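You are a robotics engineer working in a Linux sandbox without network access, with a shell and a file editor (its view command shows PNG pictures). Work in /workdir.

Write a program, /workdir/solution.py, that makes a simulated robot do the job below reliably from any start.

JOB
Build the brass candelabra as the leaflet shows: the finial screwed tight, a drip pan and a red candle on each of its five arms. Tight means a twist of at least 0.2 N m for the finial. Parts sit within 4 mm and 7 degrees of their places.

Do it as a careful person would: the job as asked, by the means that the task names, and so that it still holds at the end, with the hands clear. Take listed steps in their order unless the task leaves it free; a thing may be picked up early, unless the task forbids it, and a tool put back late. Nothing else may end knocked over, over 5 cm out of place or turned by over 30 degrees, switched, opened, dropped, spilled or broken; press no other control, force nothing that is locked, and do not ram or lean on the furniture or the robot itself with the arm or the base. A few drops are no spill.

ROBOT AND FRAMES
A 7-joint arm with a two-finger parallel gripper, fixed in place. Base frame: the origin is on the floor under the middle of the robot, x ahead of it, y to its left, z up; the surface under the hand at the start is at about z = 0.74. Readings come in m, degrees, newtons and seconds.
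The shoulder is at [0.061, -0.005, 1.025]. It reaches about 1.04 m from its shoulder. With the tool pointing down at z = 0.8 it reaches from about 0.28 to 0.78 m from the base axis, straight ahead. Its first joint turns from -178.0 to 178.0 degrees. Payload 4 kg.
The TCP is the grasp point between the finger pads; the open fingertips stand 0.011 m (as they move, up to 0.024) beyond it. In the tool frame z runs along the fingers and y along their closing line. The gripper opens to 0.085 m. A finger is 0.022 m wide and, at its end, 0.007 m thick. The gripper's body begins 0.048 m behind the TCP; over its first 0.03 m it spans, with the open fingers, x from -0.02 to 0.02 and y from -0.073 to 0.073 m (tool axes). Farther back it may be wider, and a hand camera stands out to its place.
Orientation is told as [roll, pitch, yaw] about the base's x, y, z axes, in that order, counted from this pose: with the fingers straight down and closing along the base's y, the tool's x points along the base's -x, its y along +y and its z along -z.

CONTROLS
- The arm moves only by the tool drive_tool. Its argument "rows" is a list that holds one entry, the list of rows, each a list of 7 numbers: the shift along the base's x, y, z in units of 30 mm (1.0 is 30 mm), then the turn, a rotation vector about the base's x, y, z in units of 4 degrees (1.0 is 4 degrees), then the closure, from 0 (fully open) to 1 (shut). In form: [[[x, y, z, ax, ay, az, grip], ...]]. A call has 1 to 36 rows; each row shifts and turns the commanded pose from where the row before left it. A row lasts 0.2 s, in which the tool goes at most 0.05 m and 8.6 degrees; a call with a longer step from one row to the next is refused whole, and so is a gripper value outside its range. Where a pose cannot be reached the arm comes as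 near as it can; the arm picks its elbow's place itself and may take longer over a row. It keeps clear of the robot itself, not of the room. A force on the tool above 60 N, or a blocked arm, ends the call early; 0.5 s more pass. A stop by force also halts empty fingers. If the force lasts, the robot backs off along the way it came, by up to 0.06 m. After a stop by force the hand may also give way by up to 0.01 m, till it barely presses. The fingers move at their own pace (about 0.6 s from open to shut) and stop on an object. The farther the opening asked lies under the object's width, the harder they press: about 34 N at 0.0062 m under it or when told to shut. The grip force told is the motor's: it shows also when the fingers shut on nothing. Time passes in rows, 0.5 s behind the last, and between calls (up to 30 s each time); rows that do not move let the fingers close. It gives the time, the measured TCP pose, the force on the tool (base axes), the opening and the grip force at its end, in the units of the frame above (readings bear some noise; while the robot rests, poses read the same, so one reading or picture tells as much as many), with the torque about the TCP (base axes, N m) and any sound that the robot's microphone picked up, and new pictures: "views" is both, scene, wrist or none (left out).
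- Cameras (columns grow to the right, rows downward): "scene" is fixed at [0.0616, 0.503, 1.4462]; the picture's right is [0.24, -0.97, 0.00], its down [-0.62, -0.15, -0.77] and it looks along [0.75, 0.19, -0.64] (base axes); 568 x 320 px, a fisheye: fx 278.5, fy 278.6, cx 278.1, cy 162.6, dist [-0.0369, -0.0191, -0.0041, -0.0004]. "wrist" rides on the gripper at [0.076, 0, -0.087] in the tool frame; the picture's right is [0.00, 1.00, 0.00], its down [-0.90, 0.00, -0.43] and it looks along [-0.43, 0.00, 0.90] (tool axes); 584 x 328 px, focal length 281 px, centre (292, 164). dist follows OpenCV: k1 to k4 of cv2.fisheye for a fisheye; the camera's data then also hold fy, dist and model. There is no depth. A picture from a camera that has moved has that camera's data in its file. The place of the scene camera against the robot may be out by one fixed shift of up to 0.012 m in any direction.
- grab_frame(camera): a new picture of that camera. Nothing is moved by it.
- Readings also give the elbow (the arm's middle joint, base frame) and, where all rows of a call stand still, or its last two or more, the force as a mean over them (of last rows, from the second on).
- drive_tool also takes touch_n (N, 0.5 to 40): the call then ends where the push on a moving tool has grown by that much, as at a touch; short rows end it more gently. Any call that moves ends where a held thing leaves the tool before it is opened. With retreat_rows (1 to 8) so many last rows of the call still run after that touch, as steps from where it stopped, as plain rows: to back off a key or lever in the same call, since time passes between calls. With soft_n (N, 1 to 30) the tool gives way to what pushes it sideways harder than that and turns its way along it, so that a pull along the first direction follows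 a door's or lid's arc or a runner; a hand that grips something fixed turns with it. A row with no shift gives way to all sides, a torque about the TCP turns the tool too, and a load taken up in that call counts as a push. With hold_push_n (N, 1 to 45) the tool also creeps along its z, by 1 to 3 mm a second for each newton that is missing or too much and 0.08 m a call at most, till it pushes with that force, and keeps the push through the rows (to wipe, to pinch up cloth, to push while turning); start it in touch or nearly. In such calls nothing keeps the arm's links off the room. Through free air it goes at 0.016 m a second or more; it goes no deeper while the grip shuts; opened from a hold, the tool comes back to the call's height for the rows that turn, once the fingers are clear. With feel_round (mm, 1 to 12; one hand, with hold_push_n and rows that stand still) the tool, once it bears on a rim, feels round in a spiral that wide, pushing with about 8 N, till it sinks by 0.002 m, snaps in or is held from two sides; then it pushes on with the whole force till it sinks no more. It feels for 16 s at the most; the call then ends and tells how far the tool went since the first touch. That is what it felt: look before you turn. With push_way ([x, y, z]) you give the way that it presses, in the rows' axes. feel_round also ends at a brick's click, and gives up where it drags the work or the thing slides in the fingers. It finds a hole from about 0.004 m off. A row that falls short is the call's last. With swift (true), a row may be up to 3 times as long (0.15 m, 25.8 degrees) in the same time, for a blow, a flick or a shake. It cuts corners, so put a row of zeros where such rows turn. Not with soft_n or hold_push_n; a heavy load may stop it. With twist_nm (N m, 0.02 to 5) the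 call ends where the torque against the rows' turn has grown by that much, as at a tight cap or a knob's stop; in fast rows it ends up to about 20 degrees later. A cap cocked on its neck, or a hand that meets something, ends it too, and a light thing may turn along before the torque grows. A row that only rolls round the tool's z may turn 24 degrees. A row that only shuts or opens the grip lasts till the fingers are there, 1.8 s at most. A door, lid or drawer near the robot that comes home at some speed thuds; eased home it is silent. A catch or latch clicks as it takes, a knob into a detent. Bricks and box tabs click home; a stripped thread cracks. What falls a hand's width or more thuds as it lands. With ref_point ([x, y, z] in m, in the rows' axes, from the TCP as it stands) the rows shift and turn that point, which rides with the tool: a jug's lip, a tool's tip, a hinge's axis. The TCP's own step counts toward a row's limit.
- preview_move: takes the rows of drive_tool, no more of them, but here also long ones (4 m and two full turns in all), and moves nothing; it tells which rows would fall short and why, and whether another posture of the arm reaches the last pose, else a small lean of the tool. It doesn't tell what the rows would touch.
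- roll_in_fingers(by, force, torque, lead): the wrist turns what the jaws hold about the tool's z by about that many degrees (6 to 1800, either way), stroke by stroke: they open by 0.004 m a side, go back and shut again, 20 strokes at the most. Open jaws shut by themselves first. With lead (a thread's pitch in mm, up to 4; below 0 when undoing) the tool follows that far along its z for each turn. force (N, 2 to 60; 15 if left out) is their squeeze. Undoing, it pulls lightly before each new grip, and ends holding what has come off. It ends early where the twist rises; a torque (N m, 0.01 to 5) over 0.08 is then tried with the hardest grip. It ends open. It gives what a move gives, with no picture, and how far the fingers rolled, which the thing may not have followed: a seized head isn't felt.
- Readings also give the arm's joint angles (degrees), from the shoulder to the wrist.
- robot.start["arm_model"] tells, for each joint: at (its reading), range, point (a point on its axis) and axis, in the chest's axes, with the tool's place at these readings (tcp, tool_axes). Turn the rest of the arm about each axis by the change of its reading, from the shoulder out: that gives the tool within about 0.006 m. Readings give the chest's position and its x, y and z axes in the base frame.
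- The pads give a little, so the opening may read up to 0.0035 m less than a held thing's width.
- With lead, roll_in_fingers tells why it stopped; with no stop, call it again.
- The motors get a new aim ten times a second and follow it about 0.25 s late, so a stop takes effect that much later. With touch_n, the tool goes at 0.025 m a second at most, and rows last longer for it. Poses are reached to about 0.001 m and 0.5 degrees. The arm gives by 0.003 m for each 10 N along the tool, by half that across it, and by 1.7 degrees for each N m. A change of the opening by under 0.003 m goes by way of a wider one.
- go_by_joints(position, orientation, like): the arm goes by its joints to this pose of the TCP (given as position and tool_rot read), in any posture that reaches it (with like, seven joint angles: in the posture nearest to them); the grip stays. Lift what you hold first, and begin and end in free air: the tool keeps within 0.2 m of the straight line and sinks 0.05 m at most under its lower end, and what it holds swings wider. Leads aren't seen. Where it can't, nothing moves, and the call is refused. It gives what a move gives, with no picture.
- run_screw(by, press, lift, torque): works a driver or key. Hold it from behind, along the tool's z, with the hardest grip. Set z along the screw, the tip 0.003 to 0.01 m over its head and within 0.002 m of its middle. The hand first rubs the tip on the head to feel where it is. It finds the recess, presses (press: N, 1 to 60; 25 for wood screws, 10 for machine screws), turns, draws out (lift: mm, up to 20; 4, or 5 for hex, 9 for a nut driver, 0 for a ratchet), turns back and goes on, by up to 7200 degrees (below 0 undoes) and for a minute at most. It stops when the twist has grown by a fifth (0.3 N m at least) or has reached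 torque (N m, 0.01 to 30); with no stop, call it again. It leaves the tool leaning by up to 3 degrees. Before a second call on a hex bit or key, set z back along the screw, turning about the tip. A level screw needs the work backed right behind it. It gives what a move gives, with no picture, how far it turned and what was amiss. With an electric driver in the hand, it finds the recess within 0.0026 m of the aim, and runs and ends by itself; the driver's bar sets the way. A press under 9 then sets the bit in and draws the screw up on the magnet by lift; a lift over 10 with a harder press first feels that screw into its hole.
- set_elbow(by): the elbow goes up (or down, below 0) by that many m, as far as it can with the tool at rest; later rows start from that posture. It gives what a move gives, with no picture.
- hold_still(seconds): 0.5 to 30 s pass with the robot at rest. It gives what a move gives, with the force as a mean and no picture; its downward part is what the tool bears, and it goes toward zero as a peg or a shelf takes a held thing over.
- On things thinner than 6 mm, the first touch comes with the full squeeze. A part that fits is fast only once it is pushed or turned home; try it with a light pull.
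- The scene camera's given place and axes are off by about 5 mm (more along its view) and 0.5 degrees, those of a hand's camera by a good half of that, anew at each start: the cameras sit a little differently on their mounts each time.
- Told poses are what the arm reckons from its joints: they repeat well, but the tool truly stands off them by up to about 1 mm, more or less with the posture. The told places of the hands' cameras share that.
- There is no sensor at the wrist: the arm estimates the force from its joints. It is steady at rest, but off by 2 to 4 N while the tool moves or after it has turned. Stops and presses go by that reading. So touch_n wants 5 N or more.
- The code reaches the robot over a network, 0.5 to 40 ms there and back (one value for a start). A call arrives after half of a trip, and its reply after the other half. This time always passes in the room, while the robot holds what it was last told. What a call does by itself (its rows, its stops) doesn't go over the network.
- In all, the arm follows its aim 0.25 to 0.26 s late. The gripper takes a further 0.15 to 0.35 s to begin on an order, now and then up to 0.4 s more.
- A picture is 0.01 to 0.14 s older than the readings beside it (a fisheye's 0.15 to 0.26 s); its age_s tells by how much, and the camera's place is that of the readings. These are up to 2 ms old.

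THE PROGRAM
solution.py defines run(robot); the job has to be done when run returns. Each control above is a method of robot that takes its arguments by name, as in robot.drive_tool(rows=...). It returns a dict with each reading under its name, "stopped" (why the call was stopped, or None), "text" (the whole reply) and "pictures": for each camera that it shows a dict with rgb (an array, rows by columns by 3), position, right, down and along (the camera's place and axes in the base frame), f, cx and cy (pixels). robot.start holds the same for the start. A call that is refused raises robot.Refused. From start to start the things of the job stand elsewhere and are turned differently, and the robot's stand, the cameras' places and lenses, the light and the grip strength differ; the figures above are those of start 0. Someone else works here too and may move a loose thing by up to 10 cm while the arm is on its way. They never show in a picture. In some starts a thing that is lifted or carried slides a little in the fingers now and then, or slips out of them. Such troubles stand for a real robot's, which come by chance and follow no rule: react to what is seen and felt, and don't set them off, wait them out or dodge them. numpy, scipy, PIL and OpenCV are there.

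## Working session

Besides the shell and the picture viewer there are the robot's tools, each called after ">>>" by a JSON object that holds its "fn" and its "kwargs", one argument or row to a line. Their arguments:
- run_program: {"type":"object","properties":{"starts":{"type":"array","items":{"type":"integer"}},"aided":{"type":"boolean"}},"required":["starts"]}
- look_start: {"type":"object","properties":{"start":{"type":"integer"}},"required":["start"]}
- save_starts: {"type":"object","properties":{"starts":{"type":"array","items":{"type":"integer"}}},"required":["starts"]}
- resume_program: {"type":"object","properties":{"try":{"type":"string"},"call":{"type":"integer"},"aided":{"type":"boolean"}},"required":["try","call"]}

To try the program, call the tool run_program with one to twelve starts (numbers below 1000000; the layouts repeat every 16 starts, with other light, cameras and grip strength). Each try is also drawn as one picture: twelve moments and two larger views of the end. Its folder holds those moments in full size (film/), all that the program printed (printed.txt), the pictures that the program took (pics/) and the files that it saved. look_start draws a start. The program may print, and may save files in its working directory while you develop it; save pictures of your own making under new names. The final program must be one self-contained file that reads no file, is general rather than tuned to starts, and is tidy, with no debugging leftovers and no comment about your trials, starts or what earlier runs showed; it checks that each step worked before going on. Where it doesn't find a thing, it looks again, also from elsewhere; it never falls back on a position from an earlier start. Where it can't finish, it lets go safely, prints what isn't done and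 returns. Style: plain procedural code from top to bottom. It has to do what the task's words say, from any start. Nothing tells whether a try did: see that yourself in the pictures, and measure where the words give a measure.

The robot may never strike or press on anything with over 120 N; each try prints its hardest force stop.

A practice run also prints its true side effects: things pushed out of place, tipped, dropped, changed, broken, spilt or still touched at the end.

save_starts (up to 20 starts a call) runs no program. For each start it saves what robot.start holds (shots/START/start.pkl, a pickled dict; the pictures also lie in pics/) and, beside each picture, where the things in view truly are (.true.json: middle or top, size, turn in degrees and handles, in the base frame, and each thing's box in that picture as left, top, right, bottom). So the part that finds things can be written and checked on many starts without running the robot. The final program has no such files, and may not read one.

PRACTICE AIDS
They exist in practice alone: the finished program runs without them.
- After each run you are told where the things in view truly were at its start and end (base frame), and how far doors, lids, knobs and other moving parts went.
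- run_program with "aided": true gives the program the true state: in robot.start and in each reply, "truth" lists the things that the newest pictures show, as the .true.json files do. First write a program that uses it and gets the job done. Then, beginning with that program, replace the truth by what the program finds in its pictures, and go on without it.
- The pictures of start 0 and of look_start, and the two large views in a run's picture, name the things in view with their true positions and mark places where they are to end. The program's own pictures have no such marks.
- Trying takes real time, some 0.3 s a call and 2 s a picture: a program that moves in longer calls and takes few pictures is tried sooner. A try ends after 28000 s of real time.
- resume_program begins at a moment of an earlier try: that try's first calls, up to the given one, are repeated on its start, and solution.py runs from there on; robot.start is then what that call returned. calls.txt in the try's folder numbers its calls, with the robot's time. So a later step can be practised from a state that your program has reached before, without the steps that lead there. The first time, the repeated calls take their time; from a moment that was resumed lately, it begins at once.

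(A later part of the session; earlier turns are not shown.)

View /workdir/end_b.png

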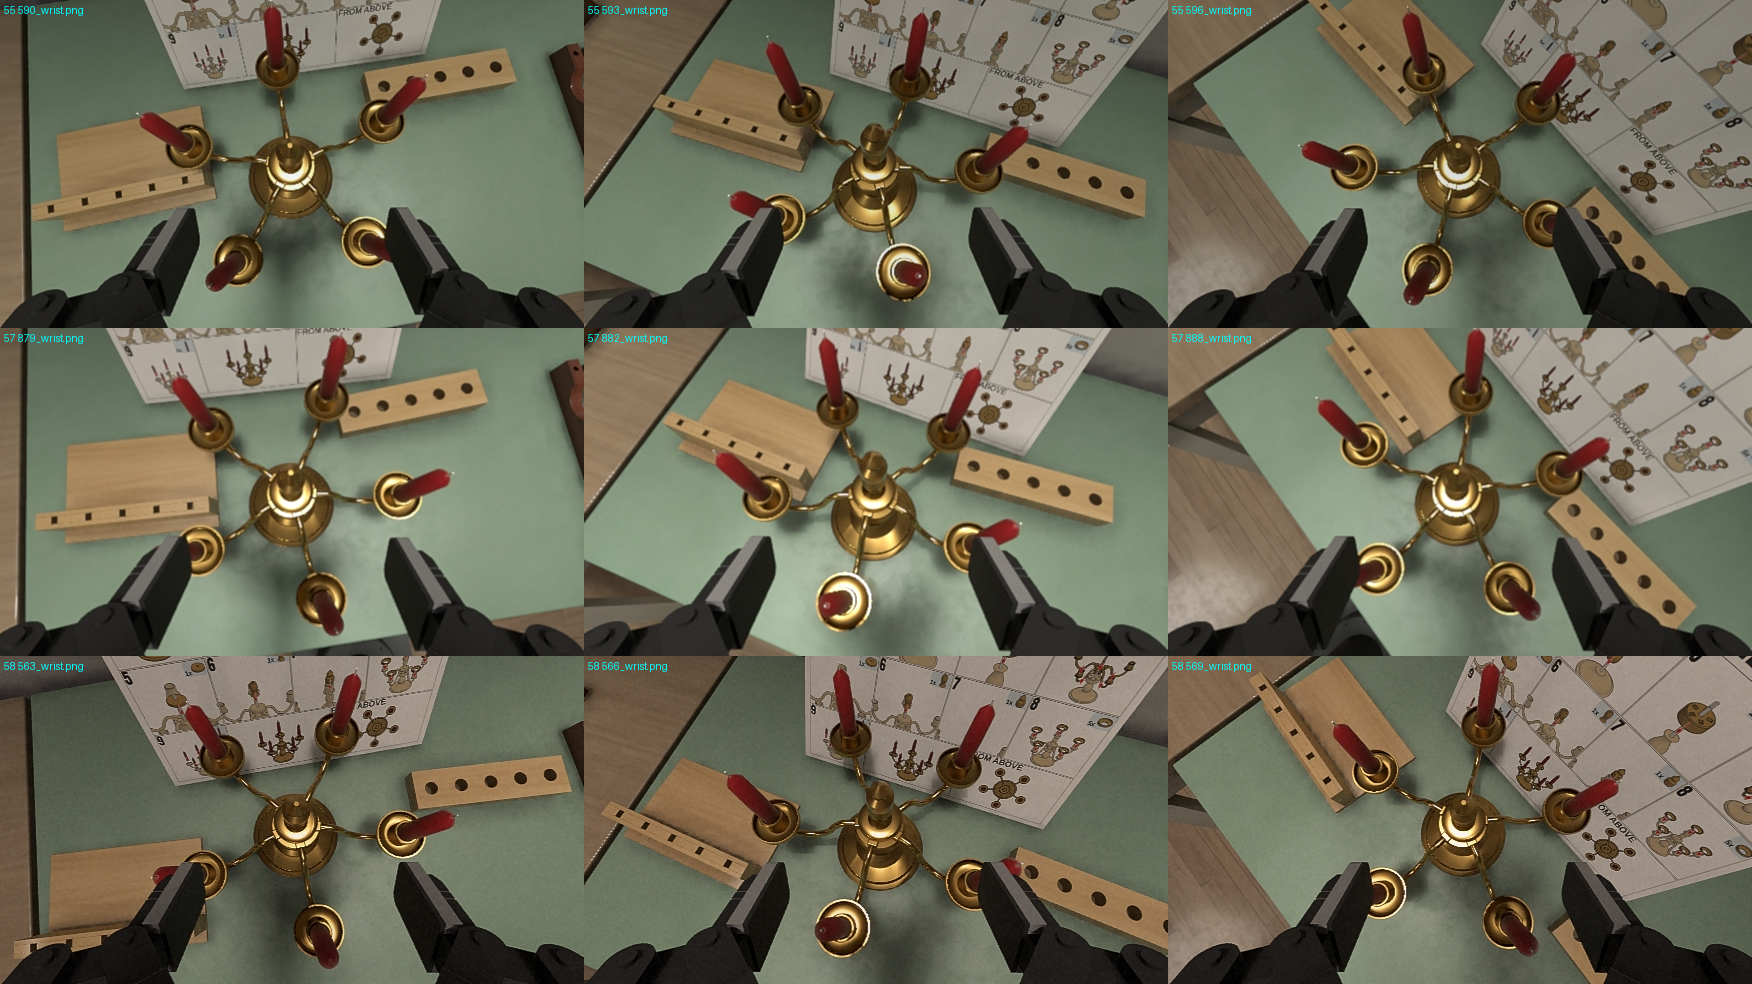

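View /workdir/end_c.png

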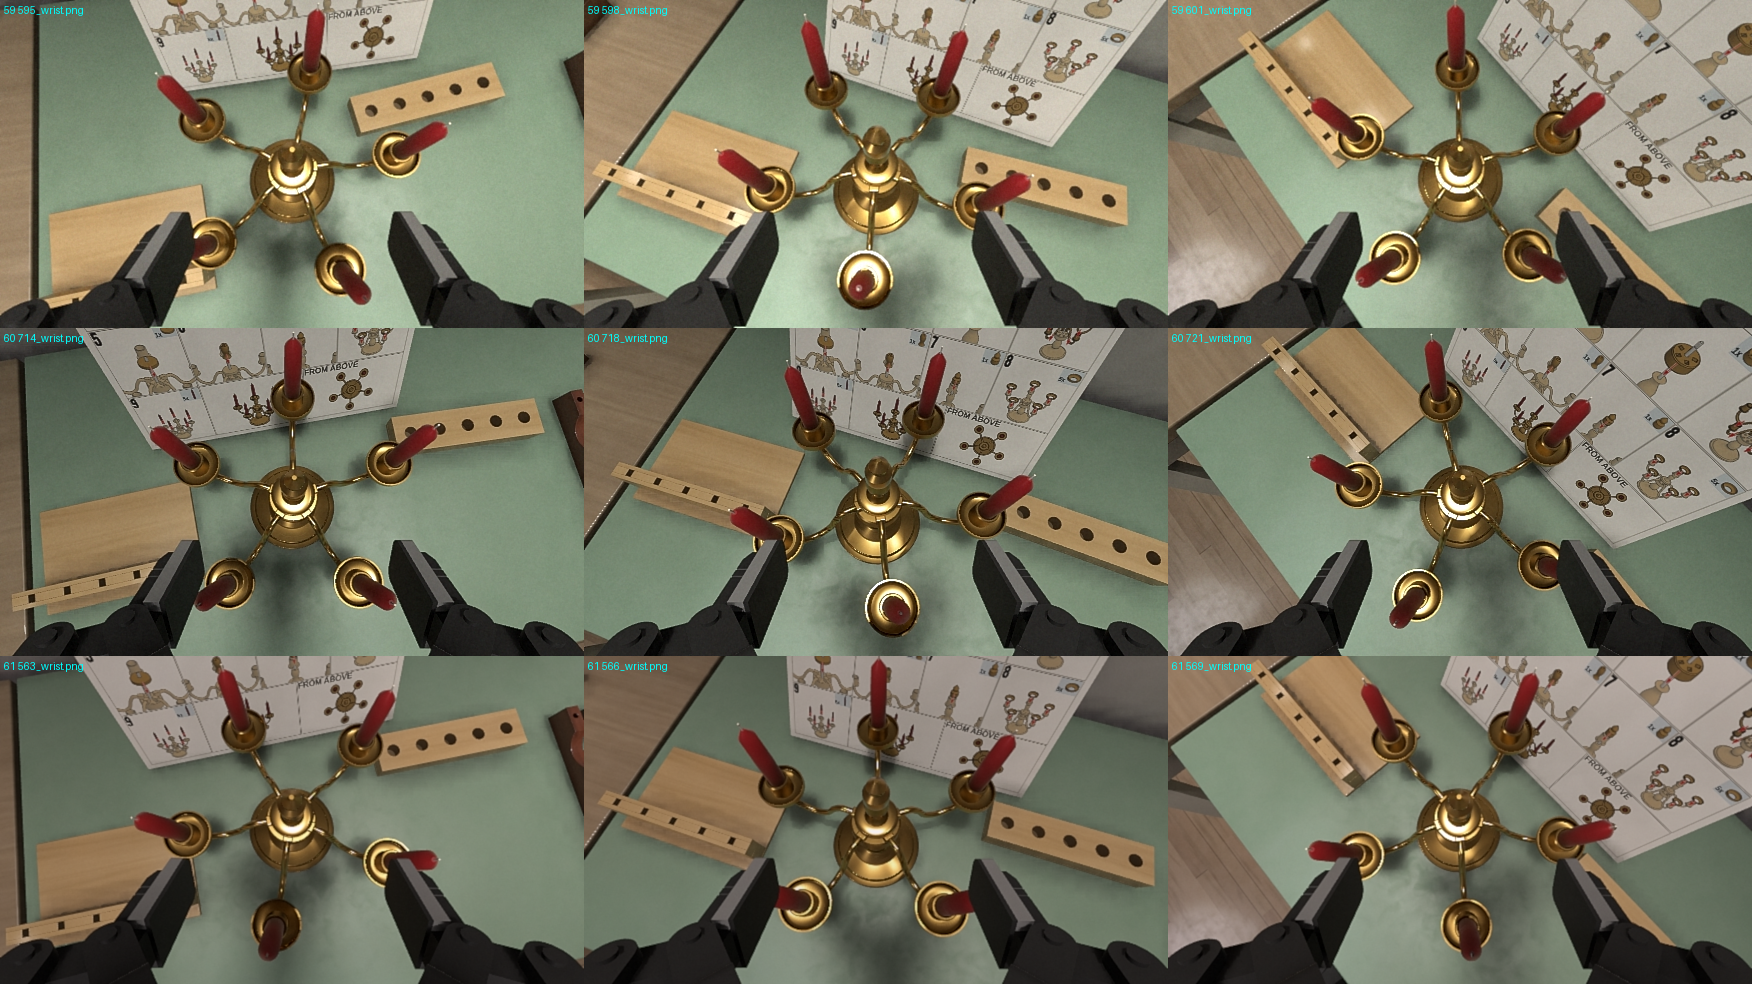

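View /workdir/end_d.png

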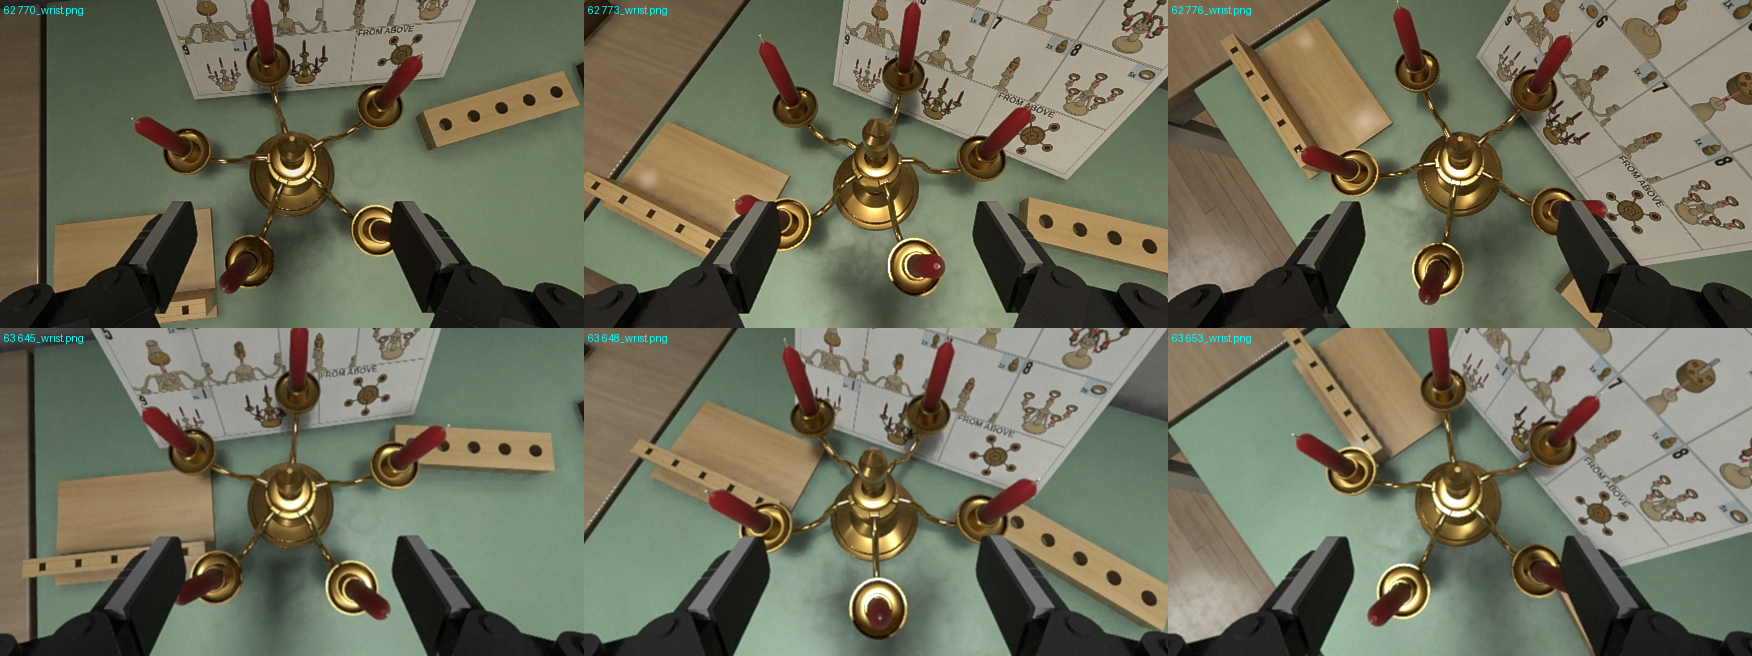

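```bash
cd /workdir && sed -n '700,1010p' solution.py
```

```text
UPPER_ARM, FOREARM, HAND_LENGTH = 0.4208, 0.3143, 0.31
WIDEST = 0.085


class Trouble(Exception):
    """A step did not go as it should; it may be tried again."""


def hand(heading, lean=0.0):
    """The tool's axes with its camera side towards heading and the fingers leaning that way."""
    return spin(heading - 180, lean) @ TOOL_DOWN


def facing(R):
    return heading_of(R[:, 1]) + 90


def bearing(p):
    return heading_of(p - W["shoulder"])


def joints_for(p, R, flipped=False):
    """Joint angles for a pose, with the elbow up and the wrist bent down or flipped; None if out of reach."""
    wrist = p - HAND_LENGTH * R[:, 2] - W["shoulder"]
    cosine = (wrist @ wrist - UPPER_ARM ** 2 - FOREARM ** 2) / (2 * UPPER_ARM * FOREARM)
    if abs(cosine) >= 1:
        return None
    elbow = math.acos(cosine)
    lift = math.atan2(gap(wrist, (0, 0)), wrist[2])
    lift -= math.atan2(FOREARM * math.sin(elbow), UPPER_ARM + FOREARM * cosine)
    M = spin(heading_of(wrist), math.degrees(lift + elbow)).T @ R
    swivel, twist = heading_of(M[:, 2]), heading_of(M[2] * [-1, 1, 1])
    bend = angle_between(M[:, 2], UP) * (-1 if flipped else 1)
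    return np.array([heading_of(wrist), math.degrees(lift), 0, math.degrees(elbow),
                     wrapped(180 * flipped - swivel), bend, wrapped(180 * flipped + 180 - twist)])


def pose_at(q):
    """The tool's pose at these joint angles."""
    upper = spin(q[0], q[1])
    fore = upper @ spin(-q[2], q[3])
    R = fore @ spin(-q[4], q[5]) @ spin(180 - q[6])
    return W["shoulder"] + UPPER_ARM * upper[:, 2] + FOREARM * fore[:, 2] + HAND_LENGTH * R[:, 2], R


def ease(p, R, flipped=False):
    """How many degrees the joints keep from awkward angles at a pose; below 0 it should not be used."""
    q = joints_for(p, R, flipped)
    if q is None:
        return -90
    return min(q[3] - 20, 140 - q[3], (150 if flipped else 115) - abs(q[4]), abs(q[5]) - 14, 111 - abs(q[5]),
               160 - abs(q[6]))


def note(reply):
    """Takes in the readings of a reply; a held part rides with the tool, unless it has left it."""
    W["reply"], W["p"], W["opening"] = reply, np.array(reply["position"]), reply["grip_width"]
    W["R"] = Rotation.from_euler("xyz", reply["tool_rot"], degrees=True).as_matrix() @ TOOL_DOWN
    for part in parts(state="held"):
        part["R"], part["t"] = W["R"] @ part["hold"][0], W["p"] + W["R"] @ part["hold"][1]
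        if W["closure"] == 1 and (W["opening"] < 0.003 or "left the tool" in (reply["stopped"] or "")):
            forget(part)
            W["aim"] = W["p"], W["R"]
            raise Trouble(f"the {part['kind']} slipped out of the fingers")
    return reply


def forget(part):
    """Gives up knowing where a part is, so that it is searched for."""
    W["parts"] = others(part)
    W["dropped"].add(part["kind"])
    W["stale"] = True


def drive(poses, **options):
    """Sends the tool through poses that lie a row apart; tells whether it got to the last."""
    rows, (p, R) = [], W["aim"]
    for next_p, next_R in poses:
        turn = Rotation.from_matrix(next_R @ R.T).as_rotvec(degrees=True)
        rows.append([float(x) for x in (*(next_p - p) / 0.03, *turn / 4, W["closure"])])
        p, R = next_p, next_R
    for start in range(0, len(rows), 36):
        stopped = note(W["robot"].drive_tool(rows=[rows[start:start + 36]], **options))["stopped"]
        if stopped:
            break
    if not stopped and np.linalg.norm(W["p"] - p) > 0.002:
        note(W["robot"].hold_still(seconds=0.6))
    miss, twist = W["p"] - p, Rotation.from_matrix(W["R"] @ R.T).as_rotvec()
    arrived = not stopped and np.linalg.norm(miss) < 0.0035 and np.linalg.norm(twist) < 0.04
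    if arrived:
        W["aim"] = p + 0.3 * miss, turned(0.3 * twist) @ R
    elif stopped and "row's line" in stopped:
        W["aim"] = min(between(W["aim"], (p, R), 0.0002), key=lambda pose: np.linalg.norm(pose[0] - W["p"]))
    else:
        W["aim"] = W["p"], W["R"]
    return arrived


def between(start, end, step=0.04, turn=7.0):
    """Poses a row apart on the straight way from start to end."""
    (p, R), (end_p, end_R) = start, end
    twist = Rotation.from_matrix(end_R @ R.T).as_rotvec()
    count = math.ceil(max(np.linalg.norm(end_p - p) / step, math.degrees(np.linalg.norm(twist)) / turn, 1))
    return [(p + (end_p - p) * s, turned(twist * s) @ R) for s in np.arange(1, count + 1) / count]


def go(p, R=None, step=0.04, **options):
    return drive(between(W["aim"], (p, W["aim"][1] if R is None else R), step), **options)


def rise(by, step=0.04):
    return go(W["aim"][0] + UP * by, step=step)


def set_opening(width):
    W["closure"] = float(np.clip(1 - width / WIDEST, 0, 1))
    drive([W["aim"]] * 3)


def feel_to(p, R=None, step=0.02, pushes=(9, 13, 16, 16, 16)):
    """Moves on gently until p or a touch, and returns how far short it stays.

    The force reading wavers, so a stop only counts when a firmer push gets no farther.
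    """
    way = unit(p - W["p"])
    for push in pushes:
        before = W["p"]
        go(p, R, step, touch_n=push)
        if not W["reply"]["stopped"] or push == pushes[-1] and (W["p"] - before) @ way < 0.0015:
            break
    return (p - W["p"]) @ way


def settle(p, R):
    """Comes down to a pose until it is met closely, since very small moves are not followed."""
    for _ in range(5):
        drive(between(W["aim"], (p + UP * 0.004, R)) + [(p, R)] * 2)
        if gap(W["p"], p) < 0.0003:
            break


def look():
    """A new view from the wrist camera."""
    note(W["robot"].drive_tool(rows=[[[0] * 6 + [W["closure"]]]], views="wrist"))
    return make_view(W["reply"]["pictures"]["wrist"], W["p"], W["R"], W["opening"])


def hand_skin(opening):
    """Points all over the hand, its cameras and the wrist, in the tool's axes."""
    y, z = opening / 2, fingertip(opening)
    finger = [block((-0.011, y, z - 0.038), (0.011, y + 0.008, z)),
              block((-0.014, y, z - 0.04), (0.014, y + 0.016, z - 0.026)),
              block((-0.02, y, -0.05), (0.02, min(y + 0.04, 0.074), z - 0.038)),
              block((-0.021, 0, -0.09), (0.021, 0.064 + 0.11 * opening, -0.048))]
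    around = np.array([spin(a)[:, 0] for a in range(0, 360, 10)])
    wrist = [around * (0.04 if back < 0.19 else 0.048) - UP * back for back in np.arange(0.092, 0.33, 0.008)]
    fittings = [block((0.04, -0.021, -0.124), (0.103, 0.021, -0.072)),
                block((-0.057, -0.019, -0.122), (-0.03, 0.019, -0.08)),
                block((0.02, -0.05, -0.18), (0.082, 0.05, -0.143))]
    return np.vstack(finger + [points * [1, -1, 1] for points in finger] + wrist + fittings)


def heights(things):
    """The top of these parts and of the clutter, over each cell of the map."""
    top = W["table"] + np.where(W["clutter"] > 0, W["clutter"], -1)
    for part in things:
        points = body(part)
        np.maximum.at(top, cell_of(points), points[:, 2])
    return np.float32(top)


def margins(things):
    """Height maps of these parts and the clutter, widened by growing margins."""
    top = heights(things)
    return [(margin, cv2.dilate(top, disc(margin)) + 0.002) for margin in (0.004, 0.008, 0.012, 0.018)]


def room_for(points, maps):
    """The widest margin that these points keep, also on their way up."""
    cells = cell_of(points)
    return max([0] + [margin for margin, top in maps if (points[:, 2] > top[cells]).all()])


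def room_below(top, level):
    """The distance from each cell to the nearest thing that is higher than level."""
    return cv2.distanceTransform(np.uint8(top <= W["table"] + level), cv2.DIST_L2, 5) * MAP_STEP


def way_to(p, R):
    """Poses on the line to a pose; where the wrist would wind up on it, poses with evenly turning joints."""
    start, start_R = W["aim"]
    swing = wrapped(facing(R) - bearing(p)) - wrapped(facing(start_R) - bearing(start))
    swing += wrapped(bearing(p) - bearing(start))
    tilt = Rotation.from_matrix((spin(swing) @ start_R).T @ R).as_rotvec()
    count = math.ceil(max(gap(p, start) / 0.04, abs(swing) / 6.5, math.degrees(np.linalg.norm(tilt)) / 4, 1))
    way = [(start + (p - start) * s, spin(swing * s) @ start_R @ turned(tilt * s))
           for s in np.linspace(0, 1, count + 1)]
    angles = [joints_for(*pose, W["flipped"]) for pose in way]
    if any(q is None for q in angles) or abs(np.diff(angles, axis=0)).max() < 250:
        return way
    return [pose_at(q) for q in np.linspace(angles[0], angles[-1], count + 10)]


def carried():
    """Points of the hand and of what it holds, in the tool's axes; an arm in an odd grip may swing down."""
    clouds = [hand_skin(WIDEST)[::3]]
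    for part in parts(state="held"):
        clouds.append((body(part) - W["p"]) @ W["R"])
        if part["kind"] == "arm" and part["purpose"] != "mount":
            clouds.append(np.outer(np.linalg.norm(clouds[-1], axis=1), -0.85 * W["R"][2]))
    return np.vstack(clouds)


def travel(p, R, opening=None, flipped=None):
    """Goes up, over all that stands in the way, and down to a pose."""
    if opening is not None:
        W["closure"] = float(np.clip(1 - opening / WIDEST, 0, 1))
    if flipped is not None and flipped != W["flipped"]:
        flip_wrist(flipped)
    top = cv2.dilate(heights([q for q in parts() if q["state"] != "held"]), disc(0.036))
    top, cloud, way = np.maximum(top, W["table"] + 0.1), carried(), way_to(p, R)
    need = np.array([(top[cell_of(cloud @ B.T + q)] - cloud @ B[2]).max() + 0.018 for q, B in way])
    need = np.maximum(need, [q[2] for q, _ in way])
    level = np.minimum(np.maximum.accumulate(need), np.maximum.accumulate(need[::-1])[::-1])
    way = [W["aim"]] + [(np.r_[q[:2], z], B) for (q, B), z in zip(way, level)]
    poses = [pose for a, b in zip(way, way[1:]) for pose in between(a, b, 0.045, 8.2)]
    arrived, like = drive(poses), joints_for(*way[-1], W["flipped"])
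    if arrived and like is not None:
        lift_elbow(W["shoulder"][2] + UPPER_ARM * math.cos(math.radians(like[1])))
    if not arrived or like is not None and abs(like - W["reply"]["joint angles"]).max() > 70:
        regain(*way[-1])
    if not go(p, R) and np.linalg.norm(W["p"] - p) > 0.006:
        W["clutter"] = np.maximum(W["clutter"], np.float32(0.06) * (gap(map_cells(), p) < 0.04))
        raise Trouble("the way down was blocked")


def lift_elbow(height):
    """Brings the elbow back up if it has drifted to the side."""
    lack = height - W["reply"]["elbow"][2]
    if lack > 0.025:
        try:
            note(W["robot"].set_elbow(by=float(lack)))
        except W["robot"].Refused:
            return
        W["aim"] = W["p"], W["R"]


def by_joints(p, R, like):
    """Goes to a pose in the posture of these joint angles; tells whether the robot found a way."""
    if like is None:
        return False
    angles = Rotation.from_matrix(R @ TOOL_DOWN).as_euler("xyz", degrees=True)
    try:
        note(W["robot"].go_by_joints(position=p.tolist(), orientation=angles.tolist(), like=like.tolist()))
    except W["robot"].Refused:
        return False
    W["aim"], W["flipped"] = (W["p"], W["R"]), W["reply"]["joint angles"][5] < 0
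    return W["flipped"] == (like[5] < 0)


def unwind(flipped):
    """Raises the arm and straightens its wrist, so that the joints can turn back to the middle of their ranges."""
    q = np.array(W["reply"]["joint angles"], float)
    raised = np.array([q[0], 12, q[2], 100, q[4], math.copysign(12, q[5]), q[6]])
    centred = np.array([bearing(W["p"]), 12, 0, 100, 0, -12 if flipped else 12, 0])
    for like in ((q + raised) / 2, raised, (raised + centred) / 2, centred):
        by_joints(*pose_at(like), like)


def regain(p, R):
    """Brings the arm back into its planned posture, well above everything, and then to the pose."""
    if W["reply"]["stopped"] and "robot's body" not in W["reply"]["stopped"]:
        raise Trouble("the way was blocked")
    flipped, high = W["flipped"], np.r_[p[:2], max(p[2], 1.06)]
    while joints_for(high, R, flipped) is None and high[2] > p[2]:
        high[2] -= 0.01
    go(np.r_[W["p"][:2], max(high[2], W["p"][2])])
    like = joints_for(high, R, flipped)
    if like is not None and not by_joints(high, R, like):
        unwind(flipped)
        halfway = (like + W["reply"]["joint angles"]) / 2
        by_joints(*pose_at(halfway), halfway)
        by_joints(high, R, like)
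    go(p, R)


def flip_wrist(flipped):
    """Changes between the two postures of the wrist, high over the near edge of the table."""
    for heading, reach, height in ((48, 0.53, 0.06), (60, 0.56, 0.1), (40, 0.5, 0.12), (75, 0.55, 0.06)):
        spot = W["shoulder"] + spin(75)[:, 0] * reach + UP * height
        travel(spot, hand(heading, 46 if W["flipped"] else 30))
        turns = [hand(heading, lean) for lean in ((46, 56) if flipped else (30, 20, 10))]
        if any(by_joints(spot, R, joints_for(spot, R, flipped)) for R in turns):
            return
    raise Trouble("the wrist cannot be turned over")


def viewpoint(target, heading, lean, distance):
    """The pose from which the camera has the target in the middle of its picture."""
    R = hand(heading, lean)
    return target - R @ (W["lens"] + distance * W["sight"]), R


# ---------------------------------------------------------------- the candelabra as it grows

ROD_TOP = 0.194
SEATS = dict(thick=0.036, hub=0.091, cover=0.1245, slim=0.1355, finial=0.1805)  # heights over the table
SOCKET = np.array([0.0197, 0, 0.022])  # an arm's place in the hub's axes
CUP_RIM, CUP_SEATS = 0.0312, dict(pan=0.0061, candle=0.0112)  # heights in an arm's axes
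```

```bash
cd /workdir && sed -n '1420,1438p;1694,1765p;1856,2070p;2160,2246p' solution.py
```

```text
    part.update(R=best["R"], t=best["t"], share=best["share"], hold=(axes.T @ best["R"], (best["t"] - W["p"]) @ axes))
    return without([part], view)


def show(part, p, R, back=0.0, aside=0.0, flipped=None):
    """Holds the part a little before its place, so that one picture has both, and sees how it sits in the fingers."""
    travel(p + spin(facing(R)) @ (-back, aside, 0), R, None, flipped)
    view = study_hold(part, look())
    watch(view)
    return view


# ---------------------------------------------------------------- setting things right

# the tilt from which a part rocks back onto its base, and the height from which it may be let go
STEADY = dict(foot=(5, 0.002), thick=(17, 0.003), slim=(17, 0.003), finial=(22, 0.004), candle=(5, 0.002),
              hub=(68, 0.02), cover=(74, 0.02), pan=(74, 0.02), arm=(-1, 0.002))


# ---------------------------------------------------------------- the stem

def enter(p, R, depth, push, spiral):
    """From just above p, where the part meets its opening, goes in by depth; feels round if it bears on the rim."""
    settle(p + UP * 0.003, R)
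    if feel_to(p - UP * depth, R, 0.003, (8, 8)) > 0.0015:
        drive([W["aim"]] * 2, hold_push_n=push, feel_round=spiral, push_way=[0, 0, -1])
        W["aim"] = W["p"], W["R"]
    return W["p"][2] < p[2] - depth + 0.0015


def sits(part, views, give):
    """Whether the views bear out that the part is where it is taken to be."""
    views = [view for view in views if match(part, view, 1.5)["sight"] > 0.3]
    if not views:
        return False
    seen = refitted(part, views, give, 5)
    near = np.linalg.norm(seen["t"] - part["t"]) < 0.004 and angle_between(seen["R"][:, 2], part["R"][:, 2]) < 7
    if part["kind"] == "candle":
        head = np.array([spin(a) @ (0.005, 0, 0.09) for a in range(0, 360, 45)]) @ seen["R"].T + seen["t"]
        if np.mean([sample(view["wax"], project(view, head)) for view in views]) < 0.3:
            return False
    return near and seen["share"] > 0.3


def verify(part, R, t, give=(3, 3, 0, 0, 0, 0)):
    """Looks whether the part that was let go sits in its place, if need be from other sides as well."""
    view = look()
    watch(view)
    part.update(R=R, t=t)
    if not sits(part, [view], give) and not sits(part, look_round(t + R @ middle_of(part["kind"]), 3), give):
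        forget(part)
        raise Trouble(f"the {part['kind']} is not in its place")


def onto_rod(part, depth):
    """Brings the held part over the rod and threads it on by depth."""
    kind, foot = part["kind"], the("foot")
    heading = bearing(foot["t"])
    if kind == "hub":
        heading += wrapped(facing(W["R"]) + entry_heading() - heading_of(part["R"][:, 0]) - heading, 72)
    for _ in range(3):
        p, R = pose_for(part, upright(part, heading), np.zeros(3), foot["t"] + UP * (ROD_TOP + 0.02))
        find_rod([show(part, p, R, 0.09, flipped=False)])
        p, R = pose_for(part, upright(part, heading), np.zeros(3), foot["t"] + UP * ROD_TOP)
        off_axis = angle_between(R[:, 2], -UP) > 5 or abs(part["hold"][1][0]) > 0.003
        if kind == "finial" and off_axis or ease(p, R) < -10:
            break
        go(p + UP * 0.02, R)
        if enter(p, R, depth, 8, 4):
            return
        rise(0.02)
    part["purpose"] = "put down"
    raise Trouble(f"the {kind} does not go onto the rod")


def stack(part):
    """Threads the held part onto the rod and lowers it to its seat."""
    kind, foot = part["kind"], the("foot")
    onto_rod(part, 0.008)
    seat = foot["t"] + UP * SEATS[kind]
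    above = 0.004 if kind == "thick" else 0.001
    if feel_to(*pose_for(part, part["R"], np.zeros(3), seat + UP * above)) > 0.008:
        rise(foot["t"][2] + ROD_TOP + 0.02 - part["t"][2], 0.015)
        raise Trouble(f"the {kind} sticks on the rod")
    heading = heading_of(part["R"][:, 0])
    release(part, "mounted")
    rise(max(0.07, foot["t"][2] + ROD_TOP + 0.03 - W["p"][2]))
    verify(part, spin(heading), seat)
    foot["hidden"] = 0.024, SEATS[kind] + SHAPES[kind]["profile"][:, 1].max()


def plan_arms():
    """Chooses how the arms will stand at the end, and returns the loose parts that they would shut in."""
    foot, plans = the("foot"), []
    near = [p for p in parts(state="loose") if p["kind"] != "arm" and gap(p["t"], foot["t"]) < 0.22]
    for heading in entry_heading() + np.arange(-36, 36, 6):
        arms = [new_part("arm", t, R) for R, t in sockets(dict(the("hub"), R=spin(heading)))]
        pans = [new_part("pan", cup_point(arm, CUP_SEATS["pan"])) for arm in arms]
        rooms = [plan_pick(p, others(p) + arms + pans * (p["kind"] in CUP_SEATS))[2] for p in near]
        shut_in = [p for p, room in zip(near, rooms) if room < 0.008]
        plans.append((sum(5 if p["kind"] == "candle" else 1 for p in shut_in) - sum(rooms), heading, shut_in))
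    _, W["final_heading"], shut_in = min(plans, key=lambda plan: plan[0])
    return [p for p in shut_in if p["kind"] != "candle"]


def turn_about_rod(angle, up=0.0):
    """Swings the tool about the rod."""
    (p, R), centre = W["aim"], the("foot")["t"]
    steps = np.linspace(0, 1, 2 + int(abs(angle) / 6))[1:]
    drive([(centre + spin(angle * s) @ (p - centre) + UP * up * s, spin(angle * s) @ R) for s in steps])


def turn_hub(angle):
    """Turns the hub by the cup of one of its arms, in as many swings as it takes."""
    centre, swings = the("foot")["t"], math.ceil(abs(angle) / 55 - 0.05)
    maps, cloud = margins(parts(state="loose")), hand_skin(0.045)
    for swing in [angle / max(swings, 1)] * swings:
        options = []
        for arm, turn in itertools.product(parts("arm", "mounted"), (-90, -60, 60, 90, 120, 150, 180, 210, 240, 0)):
            heading = heading_of(arm["R"][:, 0]) + turn
            p, R = grip_pose("arm", cup_point(arm, 0), heading, 20)
            poses = [(centre + spin(swing * s) @ (p - centre), spin(swing * s) @ R) for s in (0, 0.5, 1)]
            if all(room_for(cloud @ B.T + q, maps) for q, B in poses):
                options.append((min(ease(q + UP * up, B) for q, B in poses for up in (0, 0.07)), heading, arm))
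        comfort, heading, arm = max(options, key=lambda option: option[0], default=(0, 0, None))
        if comfort <= 0:
            raise Trouble("no cup is in reach to turn the hub by")
        p, R = grip_pose("arm", cup_point(arm, 0), heading, 20)
        travel(p + UP * 0.07, R, 0.045, False)
        find_cup(arm, look())
        if feel_to(*grip_pose("arm", cup_point(arm, 0), heading, 20)) > 0.003:
            W["stale"] = True
            raise Trouble("the fingers met something on their way to a cup")
        set_opening(0)
        turn_about_rod(swing)
        move_mounted(0, swing)
        set_opening(0.045)
        rise(0.07)
    study_candelabra()


def uncover(part):
    """Turns the hub so that the gap between its arms is over a fallen part; tells whether there was any use in it."""
    way, arms = part["t"] + part["R"] @ middle_of(part["kind"]) - the("foot")["t"], parts("arm", "mounted")
    if not arms or parts("finial", "mounted") or gap(way, (0, 0)) > 0.2:
        return False
    angle = max(range(-180, 180, 12), key=lambda angle: -abs(angle) / 5 + min(
        abs(wrapped(heading_of(arm["R"][:, 0]) + angle - heading_of(way))) for arm in arms))
    if angle:
        turn_hub(angle)
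        if len(arms) == 5:
            W["final_heading"] = heading_of(arms[0]["R"][:, 0])
    return angle != 0


def turn_to_socket(heading):
    """The least turn of the hub that makes a free socket point to heading."""
    return min([wrapped(heading - heading_of(R[:, 0])) for R, _ in open_places("arm")], key=abs)


def hover_arm(arm):
    """Holds the arm before the free socket and sees both; sets the arm level again if it has swung down."""
    for _ in range(4):
        R, t = arm_place(the("hub"), entry_heading())
        p, tool = root_grip_pose(dict(R=R, t=t))
        view = show(arm, p + UP * 0.115, tool, 0.11, 0.06, True)
        if -12 < sag_of(arm) < 7 and arm["share"] > 0.4:
            find_rod([view])
            find_hub(view)
            return
        if sag_of(arm) > 0:
            level_arm(arm)
    arm["purpose"] = "put down"
    raise Trouble("an arm sits askew in the fingers")


def plug_in(arm):
    """Plugs the arm, held by its root, into the free socket, and by it turns the hub on for the next."""
    hub = the("hub")
    for _ in range(3):
        hover_arm(arm)
        R, t = arm_place(hub, entry_heading())
        p, tool = pose_for(arm, R, PEG_TIP, t + R @ (PEG_TIP * [1, 1, 0]))
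        settle(p + UP * 0.095, tool)
        if feel_to(p + UP * 0.007) < 0.004 and enter(p, tool, 0.006, 5, 3):
            if feel_to(*pose_for(arm, R, np.zeros(3), t + UP * 0.001)) < 0.004:
                break
        go(p + UP * 0.11, step=0.015)
    else:
        arm["purpose"] = "put down"
        raise Trouble("an arm does not go into its socket")
    heading = heading_of(R[:, 0])
    last = len(parts("arm", "mounted")) == 4
    angle = wrapped(W["final_heading"] - heading, 72) if last else entry_heading() - 72 - heading
    turn_about_rod(angle)
    move_mounted(0, angle)
    release(arm, "mounted", 0.017)
    rise(0.025)
    turn_about_rod(-angle, 0.03)
    rise(0.06)
    set_opening(0.07)
    seat_arms()
    verify(arm, arm["R"], arm["t"], (0.5, 0.5, 0.5, 0, 1, 3))


def plan_socket(hold):
    """The heading of the socket, and the wrist's posture, in which an arm so held by its cup goes in most easily."""
    hub, options = the("hub"), []
    maps, cloud = margins(parts(state="loose"))[1:], hand_skin(0.045)
    for heading, flipped in itertools.product(range(0, 360, 6), (False, True)):
        R = spin(heading)
        p, tool = pose_for(dict(hold=hold), R, np.zeros(3), hub["t"] + R @ SOCKET)
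        comfort = min(ease(p + UP * up, tool, flipped) for up in (0, 0.11))
        if comfort > 3 and room_for(cloud @ tool.T + p, maps):
            options.append((min(comfort, 20) - abs(turn_to_socket(heading)) / 20 - 5 * flipped, heading, flipped))
    return max(options)[1:] if options else None


def fetch_fallen_arm(arm):
    """Takes up a fallen arm by its cup; if it can be plugged in so, a free socket is first turned to suit."""
    grip = find_odd_grip(arm)
    hold = grip["R"].T @ arm["R"], (arm["t"] - grip["p"]) @ grip["R"]
    tool = hold[0].T
    suits = grip["width"] > ROOT_WIDTH and tool[2, 2] < -0.4 and tool[2, 0] > -0.6 and abs(tool[0, 1]) > 0.8
    socket = plan_socket(hold) if suits else None
    if socket and parts("arm", "mounted"):
        turn_hub(turn_to_socket(socket[0]))
    pick_oddly(arm, grip)
    if socket and abs(turn_to_socket(socket[0])) < 15:
        arm.update(purpose="plug in by the cup", socket=socket)


def see_peg(arm, heading):
    """Looks at the arm that is held by its cup and at the hub; returns the socket and the peg's depth in it."""
    view = look()
    arm.update(refitted(arm, [view], (0.5, 0.5, 0.5, 1, 1, 1), 2, pivot=arm["t"] + arm["R"] @ arm["pivot"]))
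    arm["hold"] = W["R"].T @ arm["R"], (arm["t"] - W["p"]) @ W["R"]
    find_hub(without([arm], view))
    R, t = arm_place(the("hub"), heading)
    return R, t, t[2] - (arm["t"] + arm["R"] @ PEG_TIP)[2]


def press_home(arm):
    """Presses the root of an arm down into its socket with the shut fingertips."""
    root, maps, cloud = arm["t"] + arm["R"] @ (0.002, 0, ARM_BLOCK[1, 2]), margins(parts()), hand_skin(0)
    poses = [(tcp_for(root, R, 0), R) for R in [hand(h, lean) for h in range(0, 360, 15) for lean in (15, 30, 45)]]
    p, R = max(poses, key=lambda pose: min(ease(*pose), ease(pose[0] + UP * 0.1, pose[1]), 15) +
               100 * min(room_for(cloud @ pose[1].T + pose[0] + UP * 0.006, maps) / 0.008, 1))
    travel(p + UP * 0.025, R, 0, False)
    feel_to(p - UP * 0.003, pushes=(9, 13))
    rise(0.09)


def plug_in_by_cup(arm):
    """Plugs in an arm that is held by its cup. That grip bears little push, so the eye takes the place of touch."""
    heading, flipped = arm["socket"]
    R, t = arm_place(the("hub"), heading)
    view = show(arm, *pose_for(arm, R, np.zeros(3), t + UP * 0.06), 0.03, 0, flipped)
    if match(the("foot"), view, 1.5)["sight"] > 0.6:
        find_rod([view])
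    for _ in range(3):
        for above in (0.012, 0.003):
            settle(*pose_for(arm, R, PEG_TIP, t + R @ (PEG_TIP * [1, 1, 0]) + UP * above))
            R, t, _ = see_peg(arm, heading)
        p, tool = pose_for(arm, R, PEG_TIP, t + R @ (PEG_TIP * [1, 1, 0]))
        spiral = [(p + spin(a) @ (a / 600000, 0, -0.0025), tool) for a in range(0, 901, 45)]
        drive([(p + UP * 0.002, tool), (p, tool)] + spiral + [(p - UP * 0.004, tool), (p - UP * 0.007, tool)])
        R, t, depth = see_peg(arm, heading)
        if depth > 0.004:
            break
    else:
        rise(0.04, 0.01)
        arm["purpose"] = "put down"
        raise Trouble("a fallen arm does not go into its socket")
    feel_to(*pose_for(arm, R, np.zeros(3), t), 0.003, (8, 8))
    release(arm, "mounted")
    rise(0.07)
    seat_arms()
    press_home(arm)
    verify(arm, arm["R"], arm["t"], (0.5, 0.5, 0.5, 0, 1, 3))


def first_of(fallen):
    """Of several fallen parts, one that can be gripped as it lies."""
    return next((part for part in fallen[:-1] if plan_odd_grip(part)), fallen[-1])


def fetch_arm():
    """Takes the outermost arm from the rack that has no fallen one on it; arms that have fallen come last."""
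    clear_sweep()
    if not parts("arm", "mounted"):
        for part in plan_arms():
            pick_any(part)
            put_down(part)
    racked = parts("arm", "loose")
    if not racked:
        return fetch_fallen_arm(first_of(parts("arm", "fallen")))
    if not socket_ready() and parts("arm", "mounted"):
        turn_hub(turn_to_socket(entry_heading()))
    middle = W["holders"]["bar"][1] if "bar" in W["holders"] else racked[0]["t"]
    pick_arm(max(racked, key=lambda arm: gap(arm["t"], middle) - 0.05 * gap(arm["t"], the("foot")["t"]) +
                 10 * min(distance_to(arm, parts(state="fallen")), 0.02)))


# ---------------------------------------------------------------- pans and candles

               0.001 * gap(part["t"], the("foot")["t"]))
    pick_any(part, leans)
    if kind == "candle" and part["pivot"][2] > 0.07 and grip_at_cup(kind, lean_for(part["hold"]))[1] > 0.004:
        part["purpose"] = "mount"


def place(part):
    """Does with the held part what it was taken up for."""
    if part["purpose"] == "put down":
        put_down(part)
    elif part["purpose"] == "plug in by the cup":
        plug_in_by_cup(part)
    else:
        dict(arm=plug_in, finial=screw_on, pan=onto_cup, candle=onto_cup).get(part["kind"], stack)(part)


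def mount_all(kind):
    """Mounts the parts of this kind, with some tries to spare; tells whether all are on."""
    troubles = []
    for _ in range(COUNT[kind] + 20):
        if len(parts(kind, "mounted")) == COUNT[kind] and not parts(state="held"):
            break
        try:
            if not parts(state="held"):
                fetch(kind)
            for part in parts(state="held"):
                place(part)
            troubles, W["stuck"] = [], False
        except Trouble as trouble:
            troubles.append(str(trouble))
            print(f"Setback: {trouble}.")
            if troubles.count(troubles[-1]) == 5:
                break
            for part in parts(state="held") if troubles.count(troubles[-1]) > 1 else ():
                part["purpose"], W["stale"] = "put down", True
    return len(parts(kind, "mounted")) == COUNT[kind]


def check_work():
    """Looks the finished candelabra over; a pan or candle that is not in its place counts as missing again."""
    views = study_candelabra()
    for part in parts("pan") + parts("candle"):
        give = (3, 3, 0.5, 3, 3, 0)
        if not sits(part, views, give) and not sits(part, look_round(part["t"] + middle_of(part["kind"]), 3), give):
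            forget(part)
    return not missing()


def lower(part):
    """Lets go of the held part where it is, once it touches down."""
    feel_to(W["p"] - UP * (body(part)[:, 2].min() - W["table"]))
    release(part, "fallen")


def leave():
    """Sets down what is still held and lifts the open hand clear."""
    for set_down in (put_down, lower):
        try:
            for part in parts(state="held"):
                set_down(part)
        except Trouble as trouble:
            print(f"Setback: {trouble}.")
    set_opening(max(W["opening"], 0.04))
    go(np.r_[W["p"][:2], max(W["p"][2], W["table"] + 0.3)])


def run(robot):
    picture = robot.start["pictures"]["wrist"]
    W.update(robot=robot, parts=[], skins={}, holders={}, dropped=set(), fix=np.zeros(6), table=0.74, tone=None,
             closure=0.0, flipped=False, calibrated=False, stale=True, stuck=False, tight=False, final_heading=0.0,
             clutter=np.zeros((MAP_CELLS, MAP_CELLS), np.float32), bare=np.zeros((MAP_CELLS, MAP_CELLS), bool))
    note(robot.start)
    W["aim"] = W["p"], W["R"]
    W["shoulder"] = np.array(robot.start["chest position"]) + np.array(robot.start["arm_model"]["point"][0]) * [1, 1, 0]
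    W["mount"] = (picture["position"] - W["p"]) @ camera_axes(picture)
    W["lens"], W["sight"] = (picture["position"] - W["p"]) @ W["R"], picture["along"] @ W["R"]
    try:
        go(np.r_[W["p"][:2], max(W["p"][2], 1.07)])
        for _ in range(3):
            if not all(mount_all(kind) for kind in ORDER) or check_work():
                break
    except (Trouble, robot.Refused) as trouble:
        print(f"Stopping: {trouble}.")
    leave()
    undone = [f"{NAMES[kind]} ({len(parts(kind, 'mounted'))} of {COUNT[kind]} on)" for kind in ORDER
              if len(parts(kind, "mounted")) < COUNT[kind]] + ["tightening the finial"] * (not W["tight"])
    print("Not done: " + ", ".join(undone) if undone else "The candelabra is built.")
```

```bash
cd /workdir && ls runs/032_start56 runs/032_start56/film; cat runs/032_start56/pics/194_wrist.json; echo; cat runs/032_start56/pics/210_wrist.json; echo; sed -n '176,184p' runs/032_start56/calls.txt; head -3 runs/032_start56/calls.txt
```

```text
runs/032_start56:
calls.txt
film
film.png
pics
printed.txt
solution.py

runs/032_start56/film:
00_0s.png
01_94s.png
02_272s.png
03_423s.png
04_818s.png
05_1275s.png
06_1789s.png
07_2464s.png
08_3386s.png
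09_3968s.png
10_4652s.png
11_5332s.png
{"position": [0.2025, 0.4935, 1.1086], "right": [0.7141, -0.7, -0.0026], "down": [-0.6365, -0.6478, -0.4187], "along": [0.2914, 0.3007, -0.9081], "f": 281.4, "cx": 292.0, "cy": 164.0, "age_s": 0.045}
{"position": [0.2041, 0.4966, 1.1086], "right": [0.7201, -0.6939, 0.0019], "down": [-0.6349, -0.66, -0.4017], "along": [0.28, 0.288, -0.9158], "f": 281.4, "cx": 292.0, "cy": 164.0, "age_s": 0.033}
176 385.8 s drive_tool
177 386.9 s hold_still
178 388.5 s drive_tool
179 389.2 s drive_tool
180 389.9 s drive_tool
181 394.8 s drive_tool
182 395.9 s drive_tool
183 397.0 s drive_tool
184 398.1 s drive_tool
1 0.9 s drive_tool
2 6.5 s drive_tool
3 7.3 s drive_tool
```

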